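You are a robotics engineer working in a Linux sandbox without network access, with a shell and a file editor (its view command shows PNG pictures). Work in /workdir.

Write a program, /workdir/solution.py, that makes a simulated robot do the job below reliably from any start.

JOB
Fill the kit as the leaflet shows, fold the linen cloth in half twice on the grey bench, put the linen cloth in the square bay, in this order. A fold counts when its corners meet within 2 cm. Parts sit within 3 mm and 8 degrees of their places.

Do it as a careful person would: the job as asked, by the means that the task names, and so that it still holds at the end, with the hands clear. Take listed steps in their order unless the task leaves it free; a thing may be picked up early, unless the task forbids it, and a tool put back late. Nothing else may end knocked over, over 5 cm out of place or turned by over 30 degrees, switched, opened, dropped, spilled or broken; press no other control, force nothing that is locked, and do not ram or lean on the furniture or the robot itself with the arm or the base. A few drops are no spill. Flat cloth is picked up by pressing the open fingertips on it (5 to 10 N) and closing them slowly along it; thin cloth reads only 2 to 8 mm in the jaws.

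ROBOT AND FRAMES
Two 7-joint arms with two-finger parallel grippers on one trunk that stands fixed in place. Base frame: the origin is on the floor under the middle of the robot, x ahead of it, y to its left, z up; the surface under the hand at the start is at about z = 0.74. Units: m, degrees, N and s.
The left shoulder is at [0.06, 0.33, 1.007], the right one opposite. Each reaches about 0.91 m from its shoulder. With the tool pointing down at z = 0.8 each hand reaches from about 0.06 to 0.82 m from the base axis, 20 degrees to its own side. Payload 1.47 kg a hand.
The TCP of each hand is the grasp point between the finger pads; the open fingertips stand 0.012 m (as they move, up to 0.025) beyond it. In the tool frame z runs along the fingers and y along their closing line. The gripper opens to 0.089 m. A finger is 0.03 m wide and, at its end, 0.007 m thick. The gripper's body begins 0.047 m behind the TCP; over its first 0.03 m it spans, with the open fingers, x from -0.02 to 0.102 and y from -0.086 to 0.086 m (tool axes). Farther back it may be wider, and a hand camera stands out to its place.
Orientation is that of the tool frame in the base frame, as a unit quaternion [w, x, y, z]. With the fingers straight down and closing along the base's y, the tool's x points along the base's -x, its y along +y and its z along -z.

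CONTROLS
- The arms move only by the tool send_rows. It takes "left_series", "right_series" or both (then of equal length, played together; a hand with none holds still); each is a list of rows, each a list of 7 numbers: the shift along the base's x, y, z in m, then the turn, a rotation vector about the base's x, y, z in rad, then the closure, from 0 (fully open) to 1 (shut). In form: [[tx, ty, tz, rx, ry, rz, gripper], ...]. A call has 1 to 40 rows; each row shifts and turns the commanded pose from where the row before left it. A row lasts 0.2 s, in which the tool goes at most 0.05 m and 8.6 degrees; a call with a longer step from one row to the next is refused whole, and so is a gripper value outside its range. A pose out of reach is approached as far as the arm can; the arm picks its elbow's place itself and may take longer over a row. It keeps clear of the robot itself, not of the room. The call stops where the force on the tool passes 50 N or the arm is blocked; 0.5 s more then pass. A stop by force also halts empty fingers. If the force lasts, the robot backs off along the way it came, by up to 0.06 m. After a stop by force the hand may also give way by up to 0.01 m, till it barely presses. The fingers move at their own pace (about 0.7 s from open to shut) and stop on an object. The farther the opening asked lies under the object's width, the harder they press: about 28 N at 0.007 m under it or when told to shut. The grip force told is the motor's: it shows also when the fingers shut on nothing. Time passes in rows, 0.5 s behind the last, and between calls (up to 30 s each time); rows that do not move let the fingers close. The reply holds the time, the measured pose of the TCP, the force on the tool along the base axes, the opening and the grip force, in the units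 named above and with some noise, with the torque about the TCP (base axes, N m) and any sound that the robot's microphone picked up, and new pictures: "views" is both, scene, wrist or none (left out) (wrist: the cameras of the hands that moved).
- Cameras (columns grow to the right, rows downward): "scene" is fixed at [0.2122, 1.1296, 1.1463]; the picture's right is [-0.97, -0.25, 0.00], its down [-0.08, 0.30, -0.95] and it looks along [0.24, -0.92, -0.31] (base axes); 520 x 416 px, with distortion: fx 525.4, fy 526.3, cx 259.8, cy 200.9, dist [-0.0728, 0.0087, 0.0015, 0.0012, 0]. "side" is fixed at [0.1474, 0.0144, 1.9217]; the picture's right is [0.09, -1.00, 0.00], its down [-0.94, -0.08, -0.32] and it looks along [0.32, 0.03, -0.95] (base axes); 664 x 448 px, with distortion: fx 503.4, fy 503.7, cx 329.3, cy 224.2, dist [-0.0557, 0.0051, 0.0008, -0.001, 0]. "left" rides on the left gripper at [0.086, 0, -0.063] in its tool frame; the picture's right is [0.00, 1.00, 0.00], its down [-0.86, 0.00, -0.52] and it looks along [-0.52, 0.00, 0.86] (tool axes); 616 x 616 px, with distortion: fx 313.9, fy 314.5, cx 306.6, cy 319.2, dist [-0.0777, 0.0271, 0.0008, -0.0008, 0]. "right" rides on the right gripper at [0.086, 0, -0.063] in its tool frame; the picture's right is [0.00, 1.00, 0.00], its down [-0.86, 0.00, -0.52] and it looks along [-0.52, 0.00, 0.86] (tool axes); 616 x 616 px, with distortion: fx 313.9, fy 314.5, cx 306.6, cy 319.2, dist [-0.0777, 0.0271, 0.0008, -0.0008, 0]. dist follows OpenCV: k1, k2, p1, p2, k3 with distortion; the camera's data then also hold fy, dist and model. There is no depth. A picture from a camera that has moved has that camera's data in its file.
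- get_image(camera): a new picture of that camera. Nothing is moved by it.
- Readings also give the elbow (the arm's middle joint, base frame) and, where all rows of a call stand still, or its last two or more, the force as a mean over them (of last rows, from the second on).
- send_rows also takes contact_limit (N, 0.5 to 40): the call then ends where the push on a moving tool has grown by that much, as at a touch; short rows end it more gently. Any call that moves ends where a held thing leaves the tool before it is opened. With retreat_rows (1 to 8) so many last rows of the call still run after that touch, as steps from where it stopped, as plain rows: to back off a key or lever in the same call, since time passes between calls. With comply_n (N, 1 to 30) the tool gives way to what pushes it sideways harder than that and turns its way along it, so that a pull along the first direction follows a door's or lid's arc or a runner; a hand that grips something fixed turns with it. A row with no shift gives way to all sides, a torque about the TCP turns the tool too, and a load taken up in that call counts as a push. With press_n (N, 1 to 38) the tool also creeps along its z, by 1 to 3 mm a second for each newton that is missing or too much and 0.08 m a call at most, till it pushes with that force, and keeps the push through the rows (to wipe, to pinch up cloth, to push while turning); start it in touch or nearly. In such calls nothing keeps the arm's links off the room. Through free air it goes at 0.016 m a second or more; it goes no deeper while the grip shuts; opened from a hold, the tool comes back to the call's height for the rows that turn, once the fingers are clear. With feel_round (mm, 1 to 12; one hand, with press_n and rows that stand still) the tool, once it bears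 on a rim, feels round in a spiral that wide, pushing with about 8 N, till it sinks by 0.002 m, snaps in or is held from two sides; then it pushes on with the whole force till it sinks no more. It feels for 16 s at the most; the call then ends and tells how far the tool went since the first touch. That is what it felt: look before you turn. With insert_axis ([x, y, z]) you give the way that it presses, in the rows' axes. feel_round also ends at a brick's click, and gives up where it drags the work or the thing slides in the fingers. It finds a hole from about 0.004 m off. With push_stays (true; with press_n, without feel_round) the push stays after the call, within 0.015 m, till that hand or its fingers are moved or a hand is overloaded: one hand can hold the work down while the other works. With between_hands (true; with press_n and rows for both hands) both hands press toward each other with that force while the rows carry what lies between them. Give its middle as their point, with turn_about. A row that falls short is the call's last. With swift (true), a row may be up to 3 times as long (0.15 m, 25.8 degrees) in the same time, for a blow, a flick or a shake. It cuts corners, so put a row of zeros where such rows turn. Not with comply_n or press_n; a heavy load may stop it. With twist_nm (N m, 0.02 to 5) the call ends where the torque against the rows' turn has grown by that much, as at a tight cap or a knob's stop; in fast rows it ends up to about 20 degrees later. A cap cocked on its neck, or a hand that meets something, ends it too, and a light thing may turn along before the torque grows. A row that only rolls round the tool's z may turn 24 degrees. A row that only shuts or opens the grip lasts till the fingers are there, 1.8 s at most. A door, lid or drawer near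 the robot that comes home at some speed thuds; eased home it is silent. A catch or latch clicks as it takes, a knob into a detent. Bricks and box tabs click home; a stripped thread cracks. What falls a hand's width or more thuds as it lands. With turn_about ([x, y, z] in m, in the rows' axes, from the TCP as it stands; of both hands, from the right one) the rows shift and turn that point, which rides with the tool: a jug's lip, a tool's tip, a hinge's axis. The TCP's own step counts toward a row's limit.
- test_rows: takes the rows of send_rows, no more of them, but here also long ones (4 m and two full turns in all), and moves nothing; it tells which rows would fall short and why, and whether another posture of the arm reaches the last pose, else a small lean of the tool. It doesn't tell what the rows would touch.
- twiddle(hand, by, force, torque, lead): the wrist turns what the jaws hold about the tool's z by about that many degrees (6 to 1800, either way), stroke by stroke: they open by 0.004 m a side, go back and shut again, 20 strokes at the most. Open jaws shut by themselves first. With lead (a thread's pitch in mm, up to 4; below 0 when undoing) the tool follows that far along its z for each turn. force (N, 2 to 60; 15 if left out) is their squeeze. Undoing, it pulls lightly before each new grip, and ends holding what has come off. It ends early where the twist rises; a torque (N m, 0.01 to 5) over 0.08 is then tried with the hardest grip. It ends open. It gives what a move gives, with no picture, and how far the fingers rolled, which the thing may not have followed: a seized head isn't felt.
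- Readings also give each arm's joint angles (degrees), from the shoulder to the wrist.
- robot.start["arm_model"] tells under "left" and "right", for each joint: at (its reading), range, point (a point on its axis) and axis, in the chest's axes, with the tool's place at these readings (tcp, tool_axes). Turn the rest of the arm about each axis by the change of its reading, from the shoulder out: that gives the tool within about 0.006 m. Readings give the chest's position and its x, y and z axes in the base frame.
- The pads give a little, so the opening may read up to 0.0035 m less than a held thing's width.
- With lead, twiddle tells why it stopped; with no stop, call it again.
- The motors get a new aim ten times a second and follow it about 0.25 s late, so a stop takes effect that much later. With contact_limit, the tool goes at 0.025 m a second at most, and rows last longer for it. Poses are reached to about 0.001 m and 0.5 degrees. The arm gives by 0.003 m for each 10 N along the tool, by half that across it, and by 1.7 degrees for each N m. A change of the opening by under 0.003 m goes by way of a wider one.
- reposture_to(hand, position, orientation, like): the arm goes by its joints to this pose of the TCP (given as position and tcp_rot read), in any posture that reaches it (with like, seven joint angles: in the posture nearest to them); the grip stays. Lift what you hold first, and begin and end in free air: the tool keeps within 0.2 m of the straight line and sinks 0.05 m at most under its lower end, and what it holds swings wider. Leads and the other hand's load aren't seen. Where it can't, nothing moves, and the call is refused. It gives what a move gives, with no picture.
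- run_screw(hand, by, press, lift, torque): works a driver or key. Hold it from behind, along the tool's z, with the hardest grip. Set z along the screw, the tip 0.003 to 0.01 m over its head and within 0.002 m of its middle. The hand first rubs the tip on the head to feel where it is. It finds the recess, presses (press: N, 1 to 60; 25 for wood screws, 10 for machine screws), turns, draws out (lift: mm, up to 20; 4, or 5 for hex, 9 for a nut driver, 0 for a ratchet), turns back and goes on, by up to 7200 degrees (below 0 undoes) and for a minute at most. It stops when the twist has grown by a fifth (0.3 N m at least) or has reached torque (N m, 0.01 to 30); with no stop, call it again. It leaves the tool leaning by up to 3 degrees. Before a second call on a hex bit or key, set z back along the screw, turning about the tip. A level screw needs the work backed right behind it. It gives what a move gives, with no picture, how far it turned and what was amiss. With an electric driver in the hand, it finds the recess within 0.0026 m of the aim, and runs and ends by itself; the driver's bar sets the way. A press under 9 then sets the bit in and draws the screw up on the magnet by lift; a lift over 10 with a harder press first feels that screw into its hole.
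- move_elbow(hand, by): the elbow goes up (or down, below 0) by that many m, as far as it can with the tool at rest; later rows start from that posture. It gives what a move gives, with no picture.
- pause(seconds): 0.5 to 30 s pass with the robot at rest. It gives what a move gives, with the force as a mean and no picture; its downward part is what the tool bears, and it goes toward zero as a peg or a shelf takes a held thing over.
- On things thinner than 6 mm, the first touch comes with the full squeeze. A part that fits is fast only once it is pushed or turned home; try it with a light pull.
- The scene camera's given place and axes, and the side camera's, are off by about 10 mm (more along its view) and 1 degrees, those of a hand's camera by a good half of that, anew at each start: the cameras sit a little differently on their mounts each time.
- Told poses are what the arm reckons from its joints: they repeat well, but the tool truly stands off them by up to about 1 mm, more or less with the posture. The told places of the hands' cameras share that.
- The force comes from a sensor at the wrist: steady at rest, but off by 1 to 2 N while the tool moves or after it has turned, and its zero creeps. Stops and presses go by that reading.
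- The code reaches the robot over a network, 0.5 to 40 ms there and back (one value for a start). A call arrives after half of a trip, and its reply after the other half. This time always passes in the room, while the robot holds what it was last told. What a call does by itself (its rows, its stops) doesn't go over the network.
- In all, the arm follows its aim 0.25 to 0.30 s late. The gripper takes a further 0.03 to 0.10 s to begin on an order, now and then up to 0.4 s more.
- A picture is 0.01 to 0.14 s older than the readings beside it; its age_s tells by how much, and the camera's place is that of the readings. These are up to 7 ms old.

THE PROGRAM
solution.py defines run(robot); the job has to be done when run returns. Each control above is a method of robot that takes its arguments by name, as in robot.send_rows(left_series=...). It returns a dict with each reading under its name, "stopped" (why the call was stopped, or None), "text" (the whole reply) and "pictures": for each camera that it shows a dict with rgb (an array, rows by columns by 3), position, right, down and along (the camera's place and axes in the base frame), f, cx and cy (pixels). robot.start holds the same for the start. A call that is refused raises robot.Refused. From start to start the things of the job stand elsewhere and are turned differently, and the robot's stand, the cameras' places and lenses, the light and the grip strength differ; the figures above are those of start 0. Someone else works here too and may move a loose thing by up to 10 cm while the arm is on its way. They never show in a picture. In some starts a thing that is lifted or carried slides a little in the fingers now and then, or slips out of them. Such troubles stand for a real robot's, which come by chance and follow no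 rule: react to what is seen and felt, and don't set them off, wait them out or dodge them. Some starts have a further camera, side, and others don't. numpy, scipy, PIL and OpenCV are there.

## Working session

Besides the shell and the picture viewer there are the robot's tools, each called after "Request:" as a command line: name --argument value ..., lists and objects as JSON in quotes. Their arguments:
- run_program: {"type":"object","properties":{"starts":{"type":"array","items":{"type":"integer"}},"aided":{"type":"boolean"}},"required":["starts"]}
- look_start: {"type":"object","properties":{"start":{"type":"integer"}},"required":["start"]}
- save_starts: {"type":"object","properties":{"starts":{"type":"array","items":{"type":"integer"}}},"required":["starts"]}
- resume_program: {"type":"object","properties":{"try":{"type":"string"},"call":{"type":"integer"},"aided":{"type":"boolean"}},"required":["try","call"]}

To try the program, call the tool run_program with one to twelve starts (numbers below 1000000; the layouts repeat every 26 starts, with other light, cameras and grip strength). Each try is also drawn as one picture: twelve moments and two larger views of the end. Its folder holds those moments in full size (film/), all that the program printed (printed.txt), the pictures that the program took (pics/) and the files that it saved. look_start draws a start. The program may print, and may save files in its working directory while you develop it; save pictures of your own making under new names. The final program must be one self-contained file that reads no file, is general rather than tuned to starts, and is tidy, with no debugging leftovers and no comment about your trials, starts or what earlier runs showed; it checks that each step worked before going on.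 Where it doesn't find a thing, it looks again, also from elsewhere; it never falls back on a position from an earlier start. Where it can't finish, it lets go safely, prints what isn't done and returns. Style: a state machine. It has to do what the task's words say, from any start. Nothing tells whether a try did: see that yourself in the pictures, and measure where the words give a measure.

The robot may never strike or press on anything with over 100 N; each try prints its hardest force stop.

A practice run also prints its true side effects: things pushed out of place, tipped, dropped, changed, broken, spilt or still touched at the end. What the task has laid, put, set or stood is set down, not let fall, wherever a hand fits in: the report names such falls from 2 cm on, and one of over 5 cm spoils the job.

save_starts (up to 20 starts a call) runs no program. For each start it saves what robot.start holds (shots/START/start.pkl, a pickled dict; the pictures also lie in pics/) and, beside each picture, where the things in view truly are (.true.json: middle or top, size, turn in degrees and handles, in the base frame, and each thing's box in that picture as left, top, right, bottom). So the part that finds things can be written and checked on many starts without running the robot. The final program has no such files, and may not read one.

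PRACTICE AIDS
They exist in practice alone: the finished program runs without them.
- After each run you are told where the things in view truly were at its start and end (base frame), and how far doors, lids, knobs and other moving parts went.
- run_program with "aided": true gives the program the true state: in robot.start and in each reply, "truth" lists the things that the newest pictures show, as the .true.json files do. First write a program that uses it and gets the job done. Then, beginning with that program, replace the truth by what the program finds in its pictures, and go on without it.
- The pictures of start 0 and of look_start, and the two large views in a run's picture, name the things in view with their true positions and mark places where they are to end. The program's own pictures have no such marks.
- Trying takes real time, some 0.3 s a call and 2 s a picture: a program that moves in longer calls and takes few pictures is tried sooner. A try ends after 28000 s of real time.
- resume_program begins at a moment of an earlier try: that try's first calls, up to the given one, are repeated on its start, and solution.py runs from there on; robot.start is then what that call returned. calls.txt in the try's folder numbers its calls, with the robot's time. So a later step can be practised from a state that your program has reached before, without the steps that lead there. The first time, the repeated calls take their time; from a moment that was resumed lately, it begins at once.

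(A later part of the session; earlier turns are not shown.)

```bash
cd /workdir && ls && wc -l src/*.py dev/*.py && cat src/i_folder.py
```

```text
__pycache__
crop.py
cshow
dev
ex
exn
last.sh
layouts.pkl
mk.sh
mont.py
off.py
pics
py
qx
qy
rs
runs
sh
sheet.py
shots
show
solution.py
src
src_bak_0850
src_bak_1220
st
start0
stats.py
v
    94 src/a_base.py
   279 src/b_motion.py
   107 src/c_camera.py
   231 src/d_kit.py
   241 src/e_parts.py
   158 src/f_plan.py
   174 src/g_filler.py
   219 src/h_cloth.py
   564 src/i_folder.py
   225 src/z_job.py
    21 dev/a1.py
     2 dev/arm.py
    57 dev/cl0.py
    17 dev/cl1.py
    38 dev/devlib.py
    26 dev/e1.py
    14 dev/e10.py
    27 dev/e2.py
    16 dev/e3.py
    30 dev/e4.py
    15 dev/e5.py
    15 dev/e6.py
    28 dev/e7.py
    22 dev/e8.py
    18 dev/e9.py
    16 dev/f1.py
    19 dev/f2.py
    45 dev/g0.py
    10 dev/g1.py
     7 dev/g2.py
    12 dev/g3.py
    17 dev/g4.py
    12 dev/g5.py
     8 dev/g6.py
    15 dev/g7.py
    14 dev/g8.py
    10 dev/g9.py
    23 dev/h0.py
   135 dev/i0.py
    14 dev/i1.py
     4 dev/i2.py
    16 dev/j0.py
    11 dev/j1.py
    40 dev/j2.py
    43 dev/k1.py
    39 dev/k2.py
    93 dev/k3.py
    26 dev/kin.py
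    49 dev/lib0.py
    75 dev/m0.py
     6 dev/m1.py
    23 dev/n1.py
    24 dev/r0.py
    41 dev/r1.py
     7 dev/r10.py
    21 dev/r11.py
    31 dev/r12.py
    36 dev/r13.py
     7 dev/r2.py
    10 dev/r3.py
    24 dev/r4.py
    28 dev/r5.py
    42 dev/r6.py
    22 dev/r7.py
    21 dev/r8.py
    26 dev/r9.py
    35 dev/s1.py
    20 dev/s2.py
    24 dev/t_col.py
    23 dev/t_fold.py
    35 dev/t_parts.py
    26 dev/t_plan.py
  3923 total
# --------------------------------------------------------------------------
# Handling the cloth
# --------------------------------------------------------------------------

HOLD_OPENING = 0.001
PINCH_FORCE = 7.0
EDGE_INSET = 0.012
HOVER = 0.08
LOOK_Z = 1.06
FREE_Z = 0.92
TRUNK_FRONT = 0.2
LEFT_STANDBY = (0.36, 0.2)
ATTITUDES = np.array(list(itertools.product((0, 180), range(-60, 61, 15), (0, 15, 30, 42, -15))))
CLOTH_AREAS = ((0.05, -0.38), (0.2, -0.3), (0.2, -0.5), (-0.05, -0.5), (-0.05, -0.28))
DOWNWARD = [0.0, 0.0, -1.0]

# Places to lay the cloth: how far from the bench's front and from the board, and what speaks against them.
BENCH_PLACES = ((0.022, 0.025, 0.0), (0.07, 0.025, 0.5), (0.12, 0.025, 1.0), (0.008, 0.01, 2.0))
STRIP_PLACES = ((0.07, 0.015, 0.0), (0.1, 0.015, 0.3), (0.125, 0.015, 0.6), (0.05, 0.008, 1.5))

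# The strip is propped on the rim of the bay, so that a finger can get under its end.
OVERHANG = 0.022
PROP_RISE = vec(0.0, -0.012, 0.038)

# Paths of the lower pad's edge at a bite: how far it has gone in, its height, the fingers' tilt, their opening.
RIM_BITE = ((-0.018, -0.007, 45, 0.03), (0.0, -0.007, 45, 0.03), (0.0106, 0.0036, 45, 0.0))
CREASE_BITE = ((-0.007, 0.0006, 7, 0.085), (0.004, 0.0006, 7, 0.074), (0.007, 0.007, 20, 0.07), (0.011, 0.013, 45, 0.045),
               (0.011, 0.013, 45, 0.025), (0.011, 0.013, 45, 0.008), (0.012, 0.006, 45, 0.008), (0.012, 0.006, 45, 0.0))

# The path of the crease into the bay: how far it is short of its end, its height over the floor, the fingers' tilt.
BAY_PATH = ((0.14, 0.033, 30), (0.05, 0.028, 15), (0.0, 0.012, 10))
BAY_END = (0.0, BAY_MIDDLE[1] + 0.056, FLOOR_Z)


def parked(hand, kit):
    """Where a hand waits out of the other's way."""
    place = vec(0.36, 0.5) if hand.side == "left" else kit.at(-0.03, -0.42, 0.0)[:2]
    return Way(vec(place, LOOK_Z), tool_frame(-180.0))


def holds_cloth(hand):
    return hand.closure > 0.98 and max(0.0006, 0.0003 + FULL_OPENING * (1.0 - hand.closure)) < hand.opening < 0.02


def nip_offset(frame):
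    """From the TCP to the lowest edge of the shut fingertips."""
    return frame @ vec(-0.015 * np.clip(frame[2, 0] / 0.17, -1.0, 1.0), 0.0, TIP_BEYOND_TCP)


def slanted(hand, point, inward, tilt):
    """The frame in which the fingers close along inward, and point that way by the tilt."""
    upright = min((tool_frame(bearing(inward) + side) for side in (90.0, -90.0)), key=lambda frame: abs(hand.roll(point, frame)))
    return turn(np.cross(inward, UP), tilt) @ upright


def nip_way(point, frame, **options):
    return Way(point - nip_offset(frame), frame, **options)


@dataclass
class Pinch:
    """Where a hand takes the cloth, and the way in which the ridge between its pads should run."""
    hand: Hand
    point: np.ndarray
    ridge: float
    opening: float
    flap: float = 0.0  # length of the cloth that it takes up ahead of the nip
    slack: float = 0.0  # by how much the ridge may run askew
    shift: object = 0.0  # how far the hand goes along the bench from there


@dataclass
class Course:
    """A way to draw hanging cloth out flat: the nips' path, with the fingers' tilt toward the trailing cloth."""
    path: np.ndarray
    tilts: np.ndarray
    back: np.ndarray
    ridge: float
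    middle: np.ndarray
    opening: float
    cost: float = 0.0
    left_aside: object = 0.0  # how far the left nip keeps off the path


@dataclass(eq=False)
class Stance:
    """An attitude of a hand (its flip, how far it stands askew, its lean), and its waypoints at a row of places."""
    hand: Hand
    attitude: np.ndarray
    ways: list
    cost: float

    def way(self, index, lift=0.0, **options):
        return Way(self.ways[index].position + lift * UP, self.ways[index].frame, **options)

    @cached_property
    def skeletons(self):
        return np.array([self.hand.skeleton(way.position, way.frame) for way in (self.ways[0], self.ways[-1])])


@dataclass
class Plan:
    """For each pinch, the hand's stance at it and along the course."""
    cost: float
    pinches: list = None
    course: Course = None
    takes: list = None
    carries: list = None


def crowding(stances):
    """What speaks against the arms standing so at one time."""
    gap = min((norm(one.skeletons[:, None] - other.skeletons[:, :, None]).min()
               for one, other in itertools.combinations(stances, 2)), default=1.0)
    return np.inf if gap < 0.12 else 3.0 * ramp(gap, 0.18, 0.12)


def trailing_path(length, run):
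    """The path by which cloth that hangs this long is laid and dragged taut."""
    shares = np.array([1.0, 0.75, 0.5, 0.25, 0.1])
    return [(run + 0.02, length + 0.04, 40.0), *zip(run * shares, length * shares ** 0.8, 40.0 * shares)]


def combing_path(length, run):
    """Likewise for cloth that is lowered in front of the bench and drawn in over its edge."""
    return [(run, length + 0.06, 25.0), (run, 0.05, 25.0), (0.05, 0.025, 5.0)]


class Planner:
    """Finds how the hands can stand at the cloth and carry it."""

    def __init__(self, scene):
        self.scene, self.kit, self.obstacles = scene, scene.kit, scene.obstacles()

    def has_room(self, stance, opening):
        gaps = np.array([self.scene.gaps(way.position, way.frame, opening, self.obstacles) for way in stance.ways])
        return np.all(gaps > (0.008, -0.003))

    def allows(self, hand, way):
        opening = FULL_OPENING * (1.0 - way.closure)
        gaps = np.array(self.scene.gaps(way.position, way.frame, opening, self.obstacles))
        return hand.can_take(way.position, way.frame, 0.005) and np.all(gaps > (0.008, -0.002))

    def are_apart(self, stances, opening):
        """Whether grippers that stand so keep clear of each other."""
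        return all(self.scene.gaps(one.position, one.frame, opening, gripper_points(other.position, other.frame, opening))[0] > 0.015
                   for one, other in itertools.permutations([stance.ways[0] for stance in stances], 2))

    def course(self, end, yaw, side, path, opening, depth, cost=0.0):
        """A course in the kit's frame; seen from the left hand toward the right one, the cloth trails left (1) or right (-1)."""
        path, back = np.array(path, float), side * heading(yaw + self.kit.yaw)
        end = self.kit.to_base(end)
        return Course(end + path[:, :2] @ np.array([back, UP]), path[:, 2], back, yaw + self.kit.yaw - 90.0,
                      end + depth / 2 * back, opening, cost)

    def courses(self, depth, width, pinch, best_side=0, yaws=(0, 12, 24, 36), places=BENCH_PLACES):
        """Ways to lay cloth of this size on the bench, each with a last stroke over the pinched flap."""
        length, finish = depth - pinch.flap, [(0.015, 0.01, 0.0), (0.0, 0.003, 0.0), (-pinch.opening, 0.0, 0.0)]
        for yaw, (ahead, aside, awkward), side in itertools.product(yaws, places, (1, -1)):
            half = abs(turn(UP, yaw)) @ vec(depth, width, 0.0) / 2
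            middle = vec(BENCH_FRONT + ahead + half[0], BOARD_Y[0] - aside - half[1], BENCH_Z)
            end = middle + (pinch.flap - depth / 2) * side * heading(yaw)
            starts = [(trailing_path(length, length + trail), 0.5 + (0.15 - trail) / 0.04) for trail in (0.15, 0.11, 0.07)]
            if side < 0:
                to_edge = (2 * half[0] + ahead + 0.03) / heading(yaw)[0] - pinch.flap
                starts = [(combing_path(length, to_edge), 0.0), *starts[1:]]
            for start, cost in starts:
                cost += yaw / 24.0 + awkward + 4.0 * (side == -best_side)
                course = self.course(end, yaw, side, start + finish, pinch.opening, length - pinch.flap, cost)
                if course.path[:, 0].min() - abs(course.back[1]) * width / 2 > TRUNK_FRONT:
                    yield course

    def folding_courses(self, pinch, span, best_side):
        """Ways to lay the halves on each other on the bench, and then again with their left end on the rim."""
        for course in self.courses(CLOTH_SIDE / 2, CLOTH_SIDE, pinch, best_side, (0,), STRIP_PLACES):
            left_nip = self.kit.from_base(course.middle)[1] + span / 2 + PROP_RISE[1]
            shift = (BAY_Y[0] + OVERHANG - EDGE_INSET - left_nip) * heading(self.kit.yaw + 90.0)
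            propped = np.arange(2 * len(course.path) - 1) >= len(course.path) - 1
            yield replace(course, path=np.vstack([course.path[:-1], course.path + shift]), middle=course.middle + shift,
                          tilts=vec(course.tilts[:-1], course.tilts), left_aside=np.outer(propped, PROP_RISE))

    def stances(self, pinch, points, ridge, tilts):
        """The stances in which a hand reaches all the points, tilted as given, with its ridge running this way."""
        hand = pinch.hand
        for attitude in ATTITUDES[abs(ATTITUDES[:, 1]) <= pinch.slack]:
            flip, askew, lean = attitude
            frames = tilts @ tool_frame(ridge + flip + askew, lean)
            ways = [nip_way(point, frame) for point, frame in zip(points, frames)]
            margin = min(hand.reach_margin(way.position, way.frame) for way in ways)
            if margin > 0.008 and all(hand.can_take(way.position, way.frame) for way in ways):
                yield Stance(hand, attitude, ways, (askew / 40.0) ** 2 + (lean / 40.0) ** 2 + ramp(margin, 0.03, 0.0))

    def takes(self, pinches):
        """The best ways for the hands to stand at their pinches at one time with their costs, a few for each way to face."""
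        options = [[stance for stance in self.stances(pinch, (pinch.point, pinch.point + HOVER * UP, pinch.point + pinch.shift),
                                                      pinch.ridge, [np.eye(3)] * 3)
                    if self.has_room(stance, pinch.opening)] for pinch in pinches]
        pairings = [(sum(stance.cost for stance in stances) + crowding(stances), stances) for stances in itertools.product(*options)]
        chosen, counts = [], Counter()
        for cost, stances in sorted(pairings, key=lambda pairing: pairing[0]):
            flips = tuple(stance.attitude[0] for stance in stances)
            if cost < np.inf and counts[flips] < 15 and self.are_apart(stances, pinches[0].opening):
                counts[flips] += 1
                chosen.append((cost, stances))
        return chosen

    def plan(self, pinches, span, courses):
        """The best way to lay the cloth by pinches that are held this far apart."""
        def strain(take, carry):
            flipped, askew, lean = carry.attitude - take.attitude
            return np.inf if flipped else carry.cost + (askew / 25.0) ** 2 + (lean / 20.0) ** 2

        @lru_cache(maxsize=None)
        def best_carry(take, carries, opening):
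            for carry in sorted(carries, key=lambda carry: strain(take, carry)):
                rolls = [take.hand.roll(stance.ways[0].position, stance.ways[0].frame) for stance in (take, carry)]
                if strain(take, carry) < best.cost and abs(rolls[1] - rolls[0]) < 170.0 and has_room(carry, opening):
                    return strain(take, carry), carry
            return np.inf, None

        choices, best, has_room = self.takes(pinches), Plan(np.inf), lru_cache(maxsize=None)(self.has_room)
        for course in sorted(courses, key=lambda course: course.cost):
            if not choices or course.cost + choices[0][0] > best.cost:
                break
            tilts = np.array([turn(np.cross(course.back, UP), tilt) for tilt in course.tilts])
            half = span / 2 * heading(course.ridge)
            options = [tuple(self.stances(pinch, path, course.ridge, tilts))
                       for pinch, path in zip(pinches, (course.path - half + course.left_aside, course.path + half))]
            for cost, takes in choices:
                costs, carries = zip(*(best_carry(*pair, course.opening) for pair in zip(takes, options)))
                cost += course.cost + sum(costs)
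                if cost < best.cost and crowding(carries) < np.inf and self.are_apart(carries, course.opening):
                    best = Plan(cost, pinches, course, takes, carries)
        return best


class Folder:
    """The steps by which the hands open, fold and carry the cloth."""

    def __init__(self, rig, scene):
        self.rig, self.kit, self.planner = rig, scene.kit, Planner(scene)
        self.cloth, self.areas = None, itertools.cycle(CLOTH_AREAS)
        self.last_seen = self.kit.at(*next(self.areas), BENCH_Z)
        self.back, self.doubted = heading(0.0), False

    # ---- Moves

    def hands_at_work(self):
        left, right = self.rig.left, self.rig.right
        return [left, right] if self.kit.from_base(left.position)[1] < KIT_Y[1] else [right]

    def rise(self, hand, closure=None):
        hand.move(Way(vec(hand.position[:2], max(hand.position[2], FREE_Z)), closure=closure))

    def approach(self, pinches, stances):
        """Bring the fingers over their pinches; the left arm, which may reach under the right one, is never the higher."""
        for pinch, stance in zip(pinches[::-1], stances[::-1]):
            hand = pinch.hand
            self.rise(hand, closure_for(pinch.opening))
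            high = hand.within_reach(stance.way(0, FREE_Z - stance.ways[0].position[2]), 0.008)
            if hand is self.rig.right:
                hand.travel(high)
            else:
                hand.travel(Way(vec(LEFT_STANDBY, LOOK_Z), tool_frame(-200.0)))
                hand.move(high)
        self.rig.together({stance.hand: [stance.way(0, HOVER)] for stance in stances})
< truncated lines 370-410 >
... plan, first=0, last=-1):
        """Lift what is pinched and draw it out along a part of the course."""
        hands = [carry.hand for carry in plan.carries]
        self.check_held(*hands)
        self.rig.together({carry.hand: [Way(carry.hand.position + HOVER * UP, step=0.015), carry.way(first, step=0.02), Way(rows=5)]
                           for carry in plan.carries})
        self.check_held(*hands)
        self.back, self.last_seen = plan.course.back, plan.course.middle
        self.rig.together({carry.hand: [*(replace(way, step=0.015) for way in carry.ways[first + 1:last]), Way(rows=2)]
                           for carry in plan.carries})

    def release(self, plan):
        """Open the fingers and stroke the pinched ridges down."""
        self.rig.together({carry.hand: [Way(closure=closure_for(plan.course.opening), rows=3), Way(rows=2),
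                                        carry.way(-1, step=0.008), Way(rows=2), carry.way(-1, HOVER, step=0.02)]
                           for carry in plan.carries})
        self.withdraw_left()

    def lay(self, plan):
        self.pinch(plan)
        self.draw(plan)
        self.release(plan)

    def bite(self, edge, inward, path):
        """Work the right hand's lower pad under an edge along a path, tilted as far as there is room, and shut the fingers."""
        hand = self.rig.right
        for most in (45.0, 40.0, 35.0, 30.0):
            ways = []
            for ahead, height, tilt, opening in path:
                frame = slanted(hand, edge, inward, min(tilt, most))
                pad = frame @ vec(0.0, -np.sign(frame[:, 1] @ inward) * opening / 2, tip_beyond(opening))
                ways.append(Way(edge + ahead * inward + height * UP - pad, frame, closure_for(opening), 0.005, 5))
            if all(self.planner.allows(hand, way) for way in ways):
                break
        else:
            raise Trouble("the hand cannot get at the cloth's edge")
        self.rise(hand, ways[0].closure)
        hand.travel(hand.within_reach(Way(ways[0].position + 0.12 * UP, ways[0].frame), 0.008))
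        self.check_unmoved(hand, edge)
        hand.move(Way(ways[0].position + 0.02 * UP, step=0.02), *(move for way in ways for move in (way, Way(rows=2))))
        self.check_held(hand)

    def slip_off(self, opening):
        """Raise the upper of the right hand's slanting fingers, and draw the lower one from under the cloth."""
        hand = self.rig.right
        opened = hand.position + (opening / 2 - 0.003) * np.sign(hand.frame[2, 1]) * hand.frame[:, 1]
        clear = opened - 0.035 * hand.frame[:, 2]
        hand.move(Way(opened, closure=closure_for(opening), rows=6), Way(rows=2), Way(clear, step=0.006), Way(clear + 0.05 * UP, step=0.01))

    def slide(self, strokes):
        """Press shut fingers on the cloth and draw it along; each stroke is a hand, a point and a shift."""
        pinches = [Pinch(hand, self.on_surface(point), bearing(shift) + 90.0, 0.004, slack=60.0, shift=shift)
                   for hand, point, shift in strokes]
        choices = self.planner.takes(pinches)
        if not choices:
            raise Trouble("the hands cannot get at the cloth")
        stances = choices[0][1]
        self.approach(pinches, stances)
        self.rig.together({stance.hand: [stance.way(0, 0.004, step=0.015)] for stance in stances})
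        self.rig.together({hand: [Way(rows=8), Way(hand.position + shift, step=0.003), Way(rows=3)] for hand, _, shift in strokes},
                          press_n=6.0, insert_axis=DOWNWARD)
        self.rig.together({hand: [Way(hand.position + HOVER * UP, step=0.02)] for hand, _, _ in strokes})
        self.withdraw_left()

    def let_go(self):
        """Lower the cloth to the bench if it hangs, open the fingers and lift the hands clear."""
        hands = self.hands_at_work()
        middle = np.mean([hand.position for hand in hands], 0)
        if any(holds_cloth(hand) for hand in hands) and middle[2] > RIM_Z + 0.03:
            self.last_seen = self.on_free_bench(middle, 0.16)
            across = (self.last_seen - middle) * (1, 1, 0)
            for shift in (across, (BENCH_Z + 0.06 - middle[2]) * UP):
                with suppress(Trouble):
                    self.rig.together({hand: [Way(hand.position + shift, step=0.01)] for hand in hands}, contact_limit=8.0)
        self.rig.together({hand: [Way(closure=min(hand.closure, closure_for(0.035)), rows=3), Way(rows=2)] for hand in hands})
        lift = max(0.0, FREE_Z - 0.04 - min(hand.position[2] for hand in hands))
        with suppress(Trouble):
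            self.rig.together({hand: [Way(hand.position + lift * UP, step=0.02)] for hand in hands})
        self.withdraw_left()

    # ---- Looks

    def on_surface(self, point, thickness=0.0):
        return vec(point[:2], self.kit.surface(point) + thickness)

    def on_free_bench(self, point, margin):
        """The nearest place on the bench right of the kit that lies this far from its ends."""
        x, y, _ = self.kit.from_base(point)
        return self.kit.at(np.clip(x, BENCH_FRONT + margin / 2, 0.25), np.clip(y, BENCH_END + margin, BOARD_Y[0] - margin / 2), BENCH_Z)

    def look(self):
        """See the cloth from three sides; where it does not show, the next look goes elsewhere."""
        hand, views, yaws = self.rig.right, [], (-110.0, -180.0, -250.0)
        place, self.last_seen = self.last_seen, self.kit.at(*next(self.areas), BENCH_Z)
        self.rise(hand, 0.0)
        for yaw in yaws if hand.roll(hand.position, hand.frame) > 0 else yaws[::-1]:
            hand.travel(hand.within_reach(viewpoint(self.on_free_bench(place, 0.15), 0.32, yaw, 15.0, 12.0)))
            views.append(hand.look())
        self.cloth = Cloth(views, self.kit)
        self.last_seen = self.cloth.map.middle
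        if norm(self.on_free_bench(self.last_seen, 0.15) - self.on_free_bench(place, 0.15)) > 0.09:
            raise Trouble("the cloth lies at the edge of the pictures")

    @property
    def box(self):
        return self.cloth.map.box(self.back)

    def is_open(self):
        return self.cloth.map.lies_flat(self.box, CLOTH_SIDE, CLOTH_SIDE, 0.03)

    def overhang(self):
        """Where the middle stripe ends over the bay, or None."""
        box, rays = self.box, []
        left, rim = box.across * np.sign(box.across[1]), self.kit.at(0.0, KIT_Y[0] + 0.001, RIM_Z)
        start = vec((box.middle + (rim - box.middle)[1] / left[1] * left)[:2], RIM_Z)
        for view, each in zip(self.cloth.views, self.cloth.maps):
            end, _ = each.stripe(start, left, 0.06)
            if end is not None:
                rays.append((view.place, unit(end - view.place)))
        return meeting_point(rays) if len(rays) > 1 else None

    def is_folded_once(self):
        """Whether the cloth lies as a strip with its end over the bay."""
        if not self.cloth.map.lies_flat(self.box, CLOTH_SIDE / 2, CLOTH_SIDE - 0.04, (0.018, 0.035)):
            return False
        end = self.overhang()
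        return end is not None and 0.008 < self.kit.from_base(end)[1] - BAY_Y[0] < 0.04

    def is_folded_twice(self):
        return self.cloth.map.lies_flat(self.box, CLOTH_SIDE / 2, CLOTH_SIDE / 2, 0.03)

    def look_into_bay(self):
        hand, self.cloth = self.rig.right, None
        self.rise(hand, 0.0)
        hand.travel(hand.within_reach(viewpoint(self.kit.at(*BAY_MIDDLE, FLOOR_Z), 0.25, -150.0, 10.0, 12.0)))
        return ClothMap.of_bay(hand.look(), self.kit)

    def is_stowed(self, packet):
        """Whether the cloth in the bay lies within it and is still folded."""
        places = self.kit.from_base(packet.outline)[:, :2]
        inside = np.all(abs(places - BAY_MIDDLE) < BAY_X[1] + 0.008)
        return inside and packet.lies_flat(packet.box(heading(self.kit.yaw)), CLOTH_SIDE / 2, CLOTH_SIDE / 2, 0.03)

    # ---- Opening

    def corner_pinch(self, hand, corner, edge, sign):
        along, across = corner.edges[edge], corner.edges[1 - edge]
        return Pinch(hand, self.on_surface(corner.tip + 0.017 * along + 0.014 * across), bearing(sign * along), 0.035, 0.03, 45.0)

    def neighbour_corners(self):
        """Pinches at the two corners that most likely end one edge, or None."""
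        def joining_edge(corner, other):
            if corner.striped:
                return int(not other.striped)
            return int(np.argmax(corner.edges @ (other.tip - corner.tip)))

        best, least = None, 0.12
        for pair in itertools.combinations(self.cloth.corners[:6], 2):
            merit = np.prod([corner.score if corner.striped else 0.55 * corner.score ** 3 for corner in pair])
            if merit > least and 0.09 < norm(pair[0].tip - pair[1].tip) < CLOTH_SIDE + 0.015:
                best, least = sorted(pair, key=lambda corner: norm(corner.tip - self.rig.left.shoulder)), merit
        return best and [self.corner_pinch(self.rig.left, best[0], joining_edge(*best), 1),
                         self.corner_pinch(self.rig.right, best[1], joining_edge(*best[::-1]), -1)]

    def plan_opening(self, pinches):
        return self.planner.plan(pinches, 0.23, self.planner.courses(CLOTH_SIDE, CLOTH_SIDE, pinches[0]))

    def draw_near(self, pinch):
        """Slide the corner of a pinch toward the left hand."""
        corner = min(self.cloth.corners, key=lambda corner: norm(corner.tip - pinch.point))
        point = corner.tip + 0.035 * corner.inward
        toward = self.kit.at(BENCH_FRONT + 0.06, BOARD_Y[0] - 0.06, BENCH_Z) - vec(point[:2], BENCH_Z)
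        self.slide([(self.rig.right, point, min(0.06, norm(toward)) * unit(toward))])

    def drape(self, point, ridge):
        """Lift the cloth by one point and draw it out lengthwise, so that other corners come to lie free."""
        pinch = Pinch(self.rig.right, self.on_surface(point), ridge, 0.035, 0.03, 60.0)
        courses = list(self.planner.courses(1.38 * CLOTH_SIDE, CLOTH_SIDE, pinch))
        self.lay(min((self.planner.plan([replace(pinch, ridge=ridge + flip)], 0.0, courses) for flip in (0.0, 180.0)),
                     key=lambda plan: plan.cost))

    def drape_by_corner(self):
        """Drape the cloth by a clear-cut corner that lies far from its middle or, if it lies slim, far from its long axis."""
        cloth, box = self.cloth, self.box
        weights = np.array([box.back * (box.depth < 2.2 * box.width), box.across * (box.width < 2.2 * box.depth)])
        corner = max(cloth.corners, key=lambda corner: corner.score * norm(weights @ (corner.tip - box.middle)) ** 2, default=None)
        if corner is None:
            self.drape(cloth.map.middle, 0.0)
        else:
            self.drape(corner.tip + 0.022 * corner.inward, bearing(corner.inward) + 90.0)

    # ---- Folding

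    def square(self):
        """Laid cloth is askew; stretch its shorter diagonal, by a little more since it springs back."""
        corners = self.cloth.map.quadrangle(self.box)
        short, long = sorted((corners[0::2], corners[1::2]), key=lambda ends: norm(ends[0] - ends[1]))
        stretch = min(0.04, (norm(long[0] - long[1]) - norm(short[0] - short[1])) / np.sqrt(2.0) + 0.015)
        left, right = sorted(short, key=lambda corner: norm(corner - self.rig.left.shoulder))
        self.slide([(hand, corner - 0.05 * outward, stretch / 2 * outward) for hand, corner, outward in
                    ((self.rig.left, left, unit(left - right)), (self.rig.right, right, unit(right - left)))])

    def fold_once(self):
        """Lift the open cloth by its middle line and lay it with the half that trailed on top."""
        box, points = self.box, []
        for end in (-1.0, 1.0):
            local = (self.cloth.map.outline - box.at(0.0, end)) @ np.array([box.back, end * box.across]).T
            back = np.median(local[(local[:, 0] > 0.05) & (abs(local[:, 1] + 0.03) < 0.015), 0]) - CLOTH_SIDE / 2
            across = np.median(local[(abs(local[:, 0] - back) < 0.02) & (local[:, 1] > -0.05), 1]) - EDGE_INSET
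            points.append(box.at(0.0, end) + back * box.back + across * end * box.across)
        left, right = sorted(points, key=lambda point: norm(point - self.rig.left.shoulder))
        pinches = [Pinch(hand, point, bearing(right - left), 0.04, 0.02) for hand, point in ((self.rig.left, left), (self.rig.right, right))]
        side = int(np.sign(np.cross(right - left, box.back)[2]))
        span = norm(right - left)
        plan = self.planner.plan(pinches, span, self.planner.folding_courses(pinches[0], span, side))
        self.pinch(plan)
        self.draw(plan, 0, len(plan.course.path) // 2)
        self.draw(plan, len(plan.course.path) // 2)
        self.release(plan)

    def fold_twice(self):
        """Take the strip by the end that overhangs, and turn that over onto the other end like a page."""
        hand, box, near = self.rig.right, self.box, self.overhang()
        far, along = self.cloth.map.stripe(box.middle, box.across * -np.sign(box.across[1]), 0.2)
        if far is None:
            raise Trouble("the stripe does not show")
        room = self.kit.from_base(near)[1] - BAY_Y[0] - 0.01
        self.bite(vec((near + room * along)[:2], RIM_Z), along, RIM_BITE)
        nip, hinge = hand.position + nip_offset(hand.frame), far - (CLOTH_SIDE / 2 - 0.002) * along
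        radius, first_tilt = CLOTH_SIDE / 2 - room - 0.01, angle_between(hand.frame[:, 2], -UP)
        first_angle, ways = angle_between(nip - hinge, -along), []

        def on_arc(angle):
            return hinge + radius * (0.94 * heading(angle)[1] * UP - heading(angle)[0] * along)

        for angle in (40.0, 65.0, 90.0, 115.0, 140.0, 165.0, 180.0):
            share = (angle - first_angle) / (180.0 - first_angle)
            point = on_arc(angle) + (1.0 - share) ** 2 * (nip - on_arc(first_angle)) + 0.012 * share ** 2 * UP
            ways.append(nip_way(point, slanted(hand, near, along, first_tilt * (1.0 - share) - 20.0 * share), step=0.01))
        self.back, self.last_seen = along, (hinge + far) / 2
        hand.move(*ways, Way(rows=2))
        self.check_held(hand)
        self.slip_off(0.04)

    def stow(self):
        """Lift the second crease off the bench, take it, and draw the cloth into the bay by it."""
        hand, box = self.rig.right, self.box
        local = (self.cloth.map.outline - box.middle) @ np.array([box.back, box.across]).T
        crease = box.middle + np.median(local[(local[:, 0] < 0.0) & (abs(local[:, 1]) < 0.015), 0]) * box.back
        self.bite(crease, box.back, CREASE_BITE)
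        if not 0.0022 < hand.opening < 0.007:
            raise Trouble("the fingers do not hold the four layers flat")
        back, end = heading(self.kit.yaw - 90.0), self.kit.at(*BAY_END)
        ways = [nip_way(end + short * back + height * UP, slanted(hand, crease, back, tilt), step=0.01) for short, height, tilt in BAY_PATH]
        hand.move(Way(hand.position + 0.044 * UP - 0.025 * box.back, step=0.005), *ways)
        self.check_held(hand)
        self.slip_off(0.02)
```

```bash
cd /workdir && cat src/z_job.py src/h_cloth.py
```

```text
# --------------------------------------------------------------------------
# The job
# --------------------------------------------------------------------------

# For each hand: places (x, y, yaw) from which to look for the kit, and views (y on the kit, yaw) to calibrate by.
OVERLOOKS = {"left": ((0.42, 0.2, -200.0), (0.40, 0.05, -230.0), (0.45, 0.3, -160.0)),
             "right": ((0.45, 0.05, -150.0), (0.42, 0.15, -130.0), (0.45, -0.05, -170.0))}
CALIBRATION_LOOKS = {"left": ((0.15, -110.0), (0.02, -190.0), (0.16, -200.0), (0.09, -290.0)),
                     "right": ((0.09, -50.0), (0.09, -130.0), (0.09, -210.0))}


class State(Enum):
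    SIGHT_RIGHT = auto()
    SIGHT_LEFT = auto()
    NEXT_PART = auto()
    SEARCH_PARTS = auto()
    INSPECT_PART = auto()
    PICK_PART = auto()
    PUT_PART = auto()
    RECOVER_PART = auto()
    CHECK_KIT = auto()
    FIND_CLOTH = auto()
    OPEN_CLOTH = auto()
    DRAPE_CLOTH = auto()
    SQUARE_CLOTH = auto()
    FOLD_ONCE = auto()
    FOLD_TWICE = auto()
    STOW_CLOTH = auto()
    CHECK_BAY = auto()
    RECOVER_CLOTH = auto()
    GIVE_UP = auto()
    END = auto()


# For each state: how often it may be entered (for each part), and what follows trouble in it.
RULES = {
    State.SIGHT_RIGHT: (6, State.SIGHT_RIGHT),
    State.SIGHT_LEFT: (6, State.SIGHT_LEFT),
    State.NEXT_PART: (99, State.RECOVER_PART),
    State.SEARCH_PARTS: (14, State.RECOVER_PART),
    State.INSPECT_PART: (12, State.RECOVER_PART),
    State.PICK_PART: (10, State.RECOVER_PART),
    State.PUT_PART: (10, State.RECOVER_PART),
    State.RECOVER_PART: (20, State.RECOVER_PART),
    State.CHECK_KIT: (8, State.RECOVER_PART),
    State.FIND_CLOTH: (60, State.FIND_CLOTH),
    State.OPEN_CLOTH: (30, State.RECOVER_CLOTH),
    State.DRAPE_CLOTH: (15, State.RECOVER_CLOTH),
    State.SQUARE_CLOTH: (10, State.RECOVER_CLOTH),
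    State.FOLD_ONCE: (10, State.RECOVER_CLOTH),
    State.FOLD_TWICE: (8, State.RECOVER_CLOTH),
    State.STOW_CLOTH: (6, State.RECOVER_CLOTH),
    State.CHECK_BAY: (10, State.RECOVER_CLOTH),
    State.RECOVER_CLOTH: (25, State.RECOVER_CLOTH),
    State.GIVE_UP: (1, State.END),
}


class Job:
    """The state machine: each state is the method of its name and returns the next state."""

    def __init__(self, robot):
        self.rig = Rig(robot)
        self.filler = self.folder = self.part = None
        self.squared = self.folded = self.stowed = False
        self.nudges = 0
        self.visits, self.state = Counter(), State.SIGHT_RIGHT

    def run(self):
        while self.state is not State.END:
            self.visits[self.state, self.part] += 1
            if self.visit > RULES[self.state][0]:
                self.state = State.GIVE_UP
            try:
                self.state = getattr(self, self.state.name.lower())()
            except Trouble as trouble:
                print(f"{self.state.name}: {trouble}")
                self.state = RULES[self.state][1]

    @property
    def visit(self):
        return self.visits[self.state, self.part]

    def sight(self, hand):
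        """Find the kit with a hand's camera, and calibrate that on the empty pockets."""
        x, y, yaw = OVERLOOKS[hand.side][(self.visit - 1) % 3]
        hand.travel(Way(vec(x, y, LOOK_Z), tool_frame(yaw, 12.0)))
        views = [hand.look()]
        score, kit, _ = match_pockets(views[0], LEAFLET, (x, y), 0.3)
        if score < 0.55:
            raise Trouble("the kit does not show")
        for y, yaw in CALIBRATION_LOOKS[hand.side]:
            hand.move(hand.within_reach(viewpoint(kit.at(0.0, y, RIM_Z), 0.25, yaw, 25.0)))
            views.append(hand.look())
        kit, hand.mount_error = calibrate(views, kit.at(0.0, 0.09, 0.0))
        hand.colour_cast = colour_cast(views, kit)
        return kit

    def sight_right(self):
        self.rig.left.travel(parked(self.rig.left, None))
        kit = self.sight(self.rig.right)
        self.rig.right.travel(parked(self.rig.right, kit))
        return State.SIGHT_LEFT

    def sight_left(self):
        self.filler = Filler(self.rig.left, Scene(self.rig, self.sight(self.rig.left)))
        return State.NEXT_PART

    def next_part(self):
        placements = self.filler.scene.placements
        self.part = next((part for part in LEAFLET if part not in self.filler.seated), None)
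        if self.part is None:
            return State.CHECK_KIT
        placement = placements.get(self.part)
        if placement is None or (len(placements) < len(LEAFLET) and self.visits[State.SEARCH_PARTS, self.part] < 3):
            return State.SEARCH_PARTS
        plain = placement.tilt < 1.0 and placement.score > SURE_SCORE and not self.visits[State.PICK_PART, self.part]
        return State.PICK_PART if plain else State.INSPECT_PART

    def search_parts(self):
        self.filler.survey()
        return State.NEXT_PART

    def inspect_part(self):
        self.filler.inspect(self.part)
        return State.NEXT_PART if self.part in self.filler.seated else State.PICK_PART

    def pick_part(self):
        self.filler.pick(self.part)
        return State.PUT_PART

    def put_part(self):
        self.filler.put()
        return State.NEXT_PART

    def recover_part(self):
        filler = self.filler
        filler.rise()
        if filler.grip and not filler.holds():
            filler.grip, filler.lost_at = None, filler.hand.position
        if not filler.grip:
            return State.NEXT_PART
        if self.visits[State.PUT_PART, self.part] % 2 == 0:
            filler.target = filler.parking(self.part)
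        return State.PUT_PART

    def check_kit(self):
        if not self.filler.check_kit():
            return State.NEXT_PART
        self.filler.go(parked(self.rig.left, self.filler.kit))
        self.folder = Folder(self.rig, self.filler.scene)
        return State.END if self.stowed else State.FIND_CLOTH

    def find_cloth(self):
        self.folder.look()
        if self.folded and self.folder.is_folded_twice():
            return State.STOW_CLOTH
        if self.folded:
            self.folded = False
            return State.DRAPE_CLOTH
        if self.folder.is_folded_once():
            return State.FOLD_TWICE
        if self.folder.is_open():
            return State.FOLD_ONCE if self.squared else State.SQUARE_CLOTH
        self.squared = False
        return State.OPEN_CLOTH

    def open_cloth(self):
        pinches = self.folder.neighbour_corners()
        if pinches is None:
            return State.DRAPE_CLOTH
        plan = self.folder.plan_opening(pinches)
        if plan.course is not None:
            self.folder.lay(plan)
        elif self.nudges < 3:
            self.nudges += 1
            self.folder.draw_near(pinches[0])
        else:
            return State.DRAPE_CLOTH
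        return State.FIND_CLOTH

    def drape_cloth(self):
        self.nudges = 0
        self.folder.drape_by_corner()
        return State.FIND_CLOTH

    def square_cloth(self):
        self.squared = True
        self.folder.square()
        return State.FIND_CLOTH

    def fold_once(self):
        self.folder.fold_once()
        return State.FIND_CLOTH

    def fold_twice(self):
        self.folder.fold_twice()
        self.folded = True
        return State.FIND_CLOTH

    def stow_cloth(self):
        self.folder.stow()
        return State.CHECK_BAY

    def check_bay(self):
        packet = self.folder.look_into_bay()
        self.stowed = self.folder.is_stowed(packet)
        if not self.stowed:
            self.folded = False
            self.folder.drape(packet.middle, 0.0)
            return State.FIND_CLOTH
        self.rig.right.travel(parked(self.rig.right, self.folder.kit))
        return State.CHECK_KIT

    def recover_cloth(self):
        self.folder.let_go()
        return State.FIND_CLOTH

    def give_up(self):
        print("Not done")
        return State.END


def run(robot):
    Job(robot).run()
# --------------------------------------------------------------------------
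# Seeing the cloth
# --------------------------------------------------------------------------

CLOTH_SIDE = 0.27
CELL = 0.001
MAP_ORIGIN = np.array([BENCH_FRONT + 0.002, BENCH_END + 0.01])
MAP_GRID = level_grid(np.arange(MAP_ORIGIN[0], 0.42, CELL), np.arange(MAP_ORIGIN[1], BAY_Y[1] + 0.006, CELL), 0.0)
TAN_HUE = (0.19, -0.335)
BLUE_HUE = (-0.34, 0.30)


@dataclass
class Corner:
    """A corner of the cloth's outline, with the directions of its two edges."""
    tip: np.ndarray
    edges: np.ndarray  # the bluer one first
    blue: np.ndarray  # for each edge, how much of it is lined by a stripe
    score: float

    @property
    def inward(self):
        return unit(self.edges.sum(0))

    @property
    def striped(self):
        return self.blue[0] > 0.6 and self.blue[1] < 0.5


@dataclass
class Box:
    """The smallest rectangle around the cloth's outline."""
    middle: np.ndarray
    back: np.ndarray  # toward the edge that trailed when the cloth was laid
    depth: float
    width: float

    @property
    def across(self):
        return np.cross(self.back, UP)

    def at(self, back, across):
        """The point at these shares of the way from the middle to the sides."""
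        return self.middle + back * self.depth / 2 * self.back + across * self.width / 2 * self.across


def disc(radius):
    return cv2.getStructuringElement(cv2.MORPH_ELLIPSE, (2 * radius + 1,) * 2)


def bench_hue(hues):
    """The least tan of the frequent hues."""
    if len(hues) < 100:
        raise Trouble("the bench does not show")
    tries = hues[::len(hues) // 50]
    counts = np.sum(norm(hues - tries[:, None]) < 0.08, 1)
    frequent = tries[counts > 0.3 * counts.max()]
    best = frequent[np.argmin(frequent @ TAN_HUE)]
    return np.median(hues[norm(hues - best) < 0.15], 0)


class ClothMap:
    """The bay and the bench right of it from above: where it shows, where there is cloth, and where its stripes."""

    def __init__(self, kit, shown, cloth, blue):
        self.kit, self.shown, self.cloth, self.blue = kit, shown, cloth, blue
        mask = cv2.morphologyEx(np.uint8(cloth > 0.5), cv2.MORPH_OPEN, disc(1))
        contours = cv2.findContours(mask, cv2.RETR_EXTERNAL, cv2.CHAIN_APPROX_NONE)[0]
        contour = max(contours, key=cv2.contourArea, default=np.zeros((1, 1, 2), np.int32))
        self.mask = cv2.drawContours(np.zeros_like(mask), [contour], 0, 1, -1)
        self.area = self.mask.sum() * CELL ** 2
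        if self.area < 0.004:
            raise Trouble("the cloth does not show")
        self.outline = self.to_base(contour[:, 0])
        self.middle = self.to_base(np.argwhere(self.mask).mean(0)[::-1])

    @classmethod
    def of_bench(cls, view, kit):
        ground = kit.to_base(MAP_GRID)
        beside_kit = kit.surface(ground, 0.003) <= BOARD_Z
        ground[..., 2] = np.where(beside_kit, kit.surface(ground), RIM_Z) + 0.001
        clear = view.sample(view.clear, ground) > 0.99
        shown = clear & beside_kit
        hue = view.sample(view.tones, ground)[..., 1:]
        hue = hue - bench_hue(hue[shown & (ground[..., 2] < BOARD_Z)][::20])
        redder_than_tan = hue @ unit((-TAN_HUE[1], TAN_HUE[0]))
        tan = ramp(hue @ unit(TAN_HUE) / norm(TAN_HUE), 0.25, 0.75)
        tan *= ramp(redder_than_tan, np.where(kit.surface(ground, 0.012) > BENCH_Z, 0.16, 0.5), 0.08)
        blue = ramp(hue @ unit(BLUE_HUE) / norm(BLUE_HUE), 0.2, 0.6)
        return cls(kit, shown, cv2.morphologyEx(np.maximum(tan, blue), cv2.MORPH_CLOSE, disc(2)) * shown, blue * clear)

    @classmethod
    def of_bay(cls, view, kit):
        """The cloth is less red than wood that is as dark."""
        ground, (x, y, _) = kit.to_base(MAP_GRID + (FLOOR_Z + 0.004) * UP), np.moveaxis(MAP_GRID, -1, 0)
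        shown = (view.sample(view.clear, ground) > 0.99) & (abs(x) < KIT_X[1]) & (y > KIT_Y[0])
        if not shown.any():
            raise Trouble("the bay does not show")
        warmth = view.sample(view.tones, ground) @ np.float32([0.3, 1.0, 0.0])
        cloth = ramp(np.percentile(warmth[shown], 80) - blur(warmth, 1.0), 0.05, 0.11)
        return cls(kit, shown, cv2.morphologyEx(cloth * shown, cv2.MORPH_OPEN, disc(4)), np.zeros_like(cloth))

    @classmethod
    def agreed(cls, maps):
        """What several maps have in common."""
        looks = np.sum([each.shown for each in maps], 0)
        cloth = np.min([np.where(each.shown, each.cloth, looks > 0) for each in maps], 0)
        return cls(maps[0].kit, looks > 0, cloth, np.sum([each.blue for each in maps], 0) / np.maximum(looks, 1))

    def to_base(self, pixels):
        places = MAP_ORIGIN + CELL * np.asarray(pixels, float)[..., ::-1]
        return self.kit.to_base(np.concatenate([places, np.full_like(places[..., :1], BENCH_Z)], -1))

    def at(self, image, points):
        return sample(np.float32(image), ((self.kit.from_base(points)[..., :2] - MAP_ORIGIN) / CELL)[..., ::-1])

    def box(self, toward):
        (x, y), size, angle = cv2.minAreaRect(np.float32(self.outline[:, :2]))
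        quarters = round(wrap(bearing(toward) - angle) / 90.0)
        return Box(vec(x, y, BENCH_Z), heading(angle + 90.0 * quarters), size[quarters % 2], size[1 - quarters % 2])

    def gap(self, point):
        return norm((self.outline - point)[:, :2]).min()

    def lies_flat(self, box, depth, width, slack):
        """Whether the cloth fills its box, and that is of this size, or larger by slack at the most."""
        spare = vec(box.depth - depth, box.width - width)
        return self.area > 0.9 * box.depth * box.width and spare.min() > -0.015 and np.all(spare < slack)

    def quadrangle(self, box):
        """Where the lines through the four sides meet, in order round the cloth."""
        lines = []
        for quarter in range(4):
            outward, along = (turn(UP, 90.0 * quarter) @ side for side in (box.back, box.across))
            depth, width = (box.width, box.depth) if quarter % 2 else (box.depth, box.width)
            u, v = ((self.outline - box.middle) @ np.array([along, outward]).T).T
            side = (abs(u) < 0.36 * width) & (v > depth / 2 - 0.04)
            offset, slope = least_squares(lambda line: 1000.0 * (line[0] + line[1] * u[side] - v[side]),
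                                          (depth / 2, 0.0), loss="soft_l1").x
            lines.append(vec((outward - slope * along)[:2], offset))
        pairs = np.stack([lines, np.roll(lines, 1, 0)], 1)
        return box.middle + np.linalg.solve(pairs[..., :2], pairs[..., 2:])[..., 0] @ np.eye(3)[:2]

    def stripe(self, start, along, length):
        """The farthest point of the stripe that runs on from near start, or None, and the stripe's direction."""
        runs, offsets = np.arange(0.0, length, CELL), np.arange(-0.025, 0.0251, CELL)
        aside = np.cross(UP, along)
        blue = self.at(self.blue, start + runs[:, None, None] * along + offsets[:, None] * aside)
        blue = ndimage.uniform_filter1d(blue, 3, 1)
        count = np.argmin([*(blue.max(1) > 0.4), False])
        if count < 6:
            return None, along
        slope, offset = np.polyfit(runs[:count], offsets[np.argmax(blur(blue, 1.5), 1)][:count], 1)
        return start + runs[count - 1] * (along + slope * aside) + offset * aside, unit(along + slope * aside)

    def has_moved(self, later, around):
        """Whether a later map shows the outline elsewhere near a place."""
        near = self.outline[(norm(self.outline - around) < 0.1) & (later.at(later.shown, self.outline) > 0.99)]
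        return len(near) > 50 and np.percentile([later.gap(point) for point in near[::5]], 35) > 0.007

    @cached_property
    def corners(self):
        """The corners of the outline that are about right-angled, the most clear-cut first."""
        path = ndimage.gaussian_filter1d(self.outline, 1.0, 0, mode="wrap")
        lengths = np.cumsum(norm(path - np.roll(path, 1, 0)))
        reach, found = np.arange(0.004, 0.0221, 0.001), []
        for here in np.arange(0.0, lengths[-1], 0.0015):
            arms = np.stack([np.interp(here + np.outer((-1, 1), reach), lengths, axis, period=lengths[-1])
                             for axis in path.T], -1)
            middles, edges = arms.mean(1), unit(np.einsum("ijk,j->ik", arms, reach - reach.mean()))
            angle = angle_between(*edges)
            if not 45.0 < angle < 120.0:
                continue
            along = np.linalg.solve(np.column_stack([edges[0, :2], -edges[1, :2]]), (middles[1] - middles[0])[:2])
            tip = middles[0] + along[0] * edges[0]
            inward = unit(edges.sum(0))
            if self.at(self.mask, tip + 0.012 * inward) < 0.5 or self.at(self.shown, tip + 0.01 * circle(8)).min() < 0.5:
                continue
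            crooked = np.sqrt(np.mean(norm(np.cross(arms - middles[:, None], edges[:, None])) ** 2))
            flaws = vec((angle - 85.0) / 30.0, crooked / 0.001, norm(self.outline - tip).min() / 0.004)
            sideways = unit(inward - (edges @ inward)[:, None] * edges)
            blue = self.at(self.blue, tip + edges[:, None] * (reach + 0.004)[:, None] + 0.0035 * sideways[:, None]).mean(1)
            order = np.argsort(-blue)
            found.append(Corner(tip, edges[order], blue[order], float(np.exp(-0.5 * flaws @ flaws))))
        corners = []
        for corner in sorted(found, key=lambda corner: -corner.score):
            if all(norm(corner.tip - other.tip) > 0.015 for other in corners):
                corners.append(corner)
        return corners


class Cloth:
    """The cloth as several views show it."""

    def __init__(self, views, kit):
        self.views, self.maps = views, [ClothMap.of_bench(view, kit) for view in views]
        self.map = ClothMap.agreed(self.maps)

    @cached_property
    def corners(self):
        """Corners that the views agree on, each at its height over the bench, the most clear-cut first."""
        heights, found = np.arange(0.0, 0.04, 0.001), []
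        sightings = [(corner, view, corner.tip + np.outer(heights / (view.place[2] - BENCH_Z), view.place - corner.tip))
                     for view, each in zip(self.views, self.maps) for corner in each.corners]
        for corner, _, ray in sightings:
            support = np.array([other.score * np.exp(-0.5 * (norm(other_ray - ray) / 0.004) ** 2)
                                * (other.inward @ corner.inward > 0.7) for other, _, other_ray in sightings])
            level = np.argmax(support.sum(0) - heights)
            weights = support[:, level] / support[:, level].sum()
            tip, blue = (weights @ np.array(values) for values in zip(*((s[2][level], s[0].blue) for s in sightings)))
            score = support[:, level].sum() / len(self.views) * np.exp(-heights[level] / 0.04)
            found.append((score + 0.1 * corner.score, Corner(tip, corner.edges, blue, score)))
        corners = []
        for _, corner in sorted(found, key=lambda entry: -entry[0]):
            if all(norm((corner.tip - other.tip)[:2]) > 0.02 for other in corners):
                corners.append(corner)
        return corners
```

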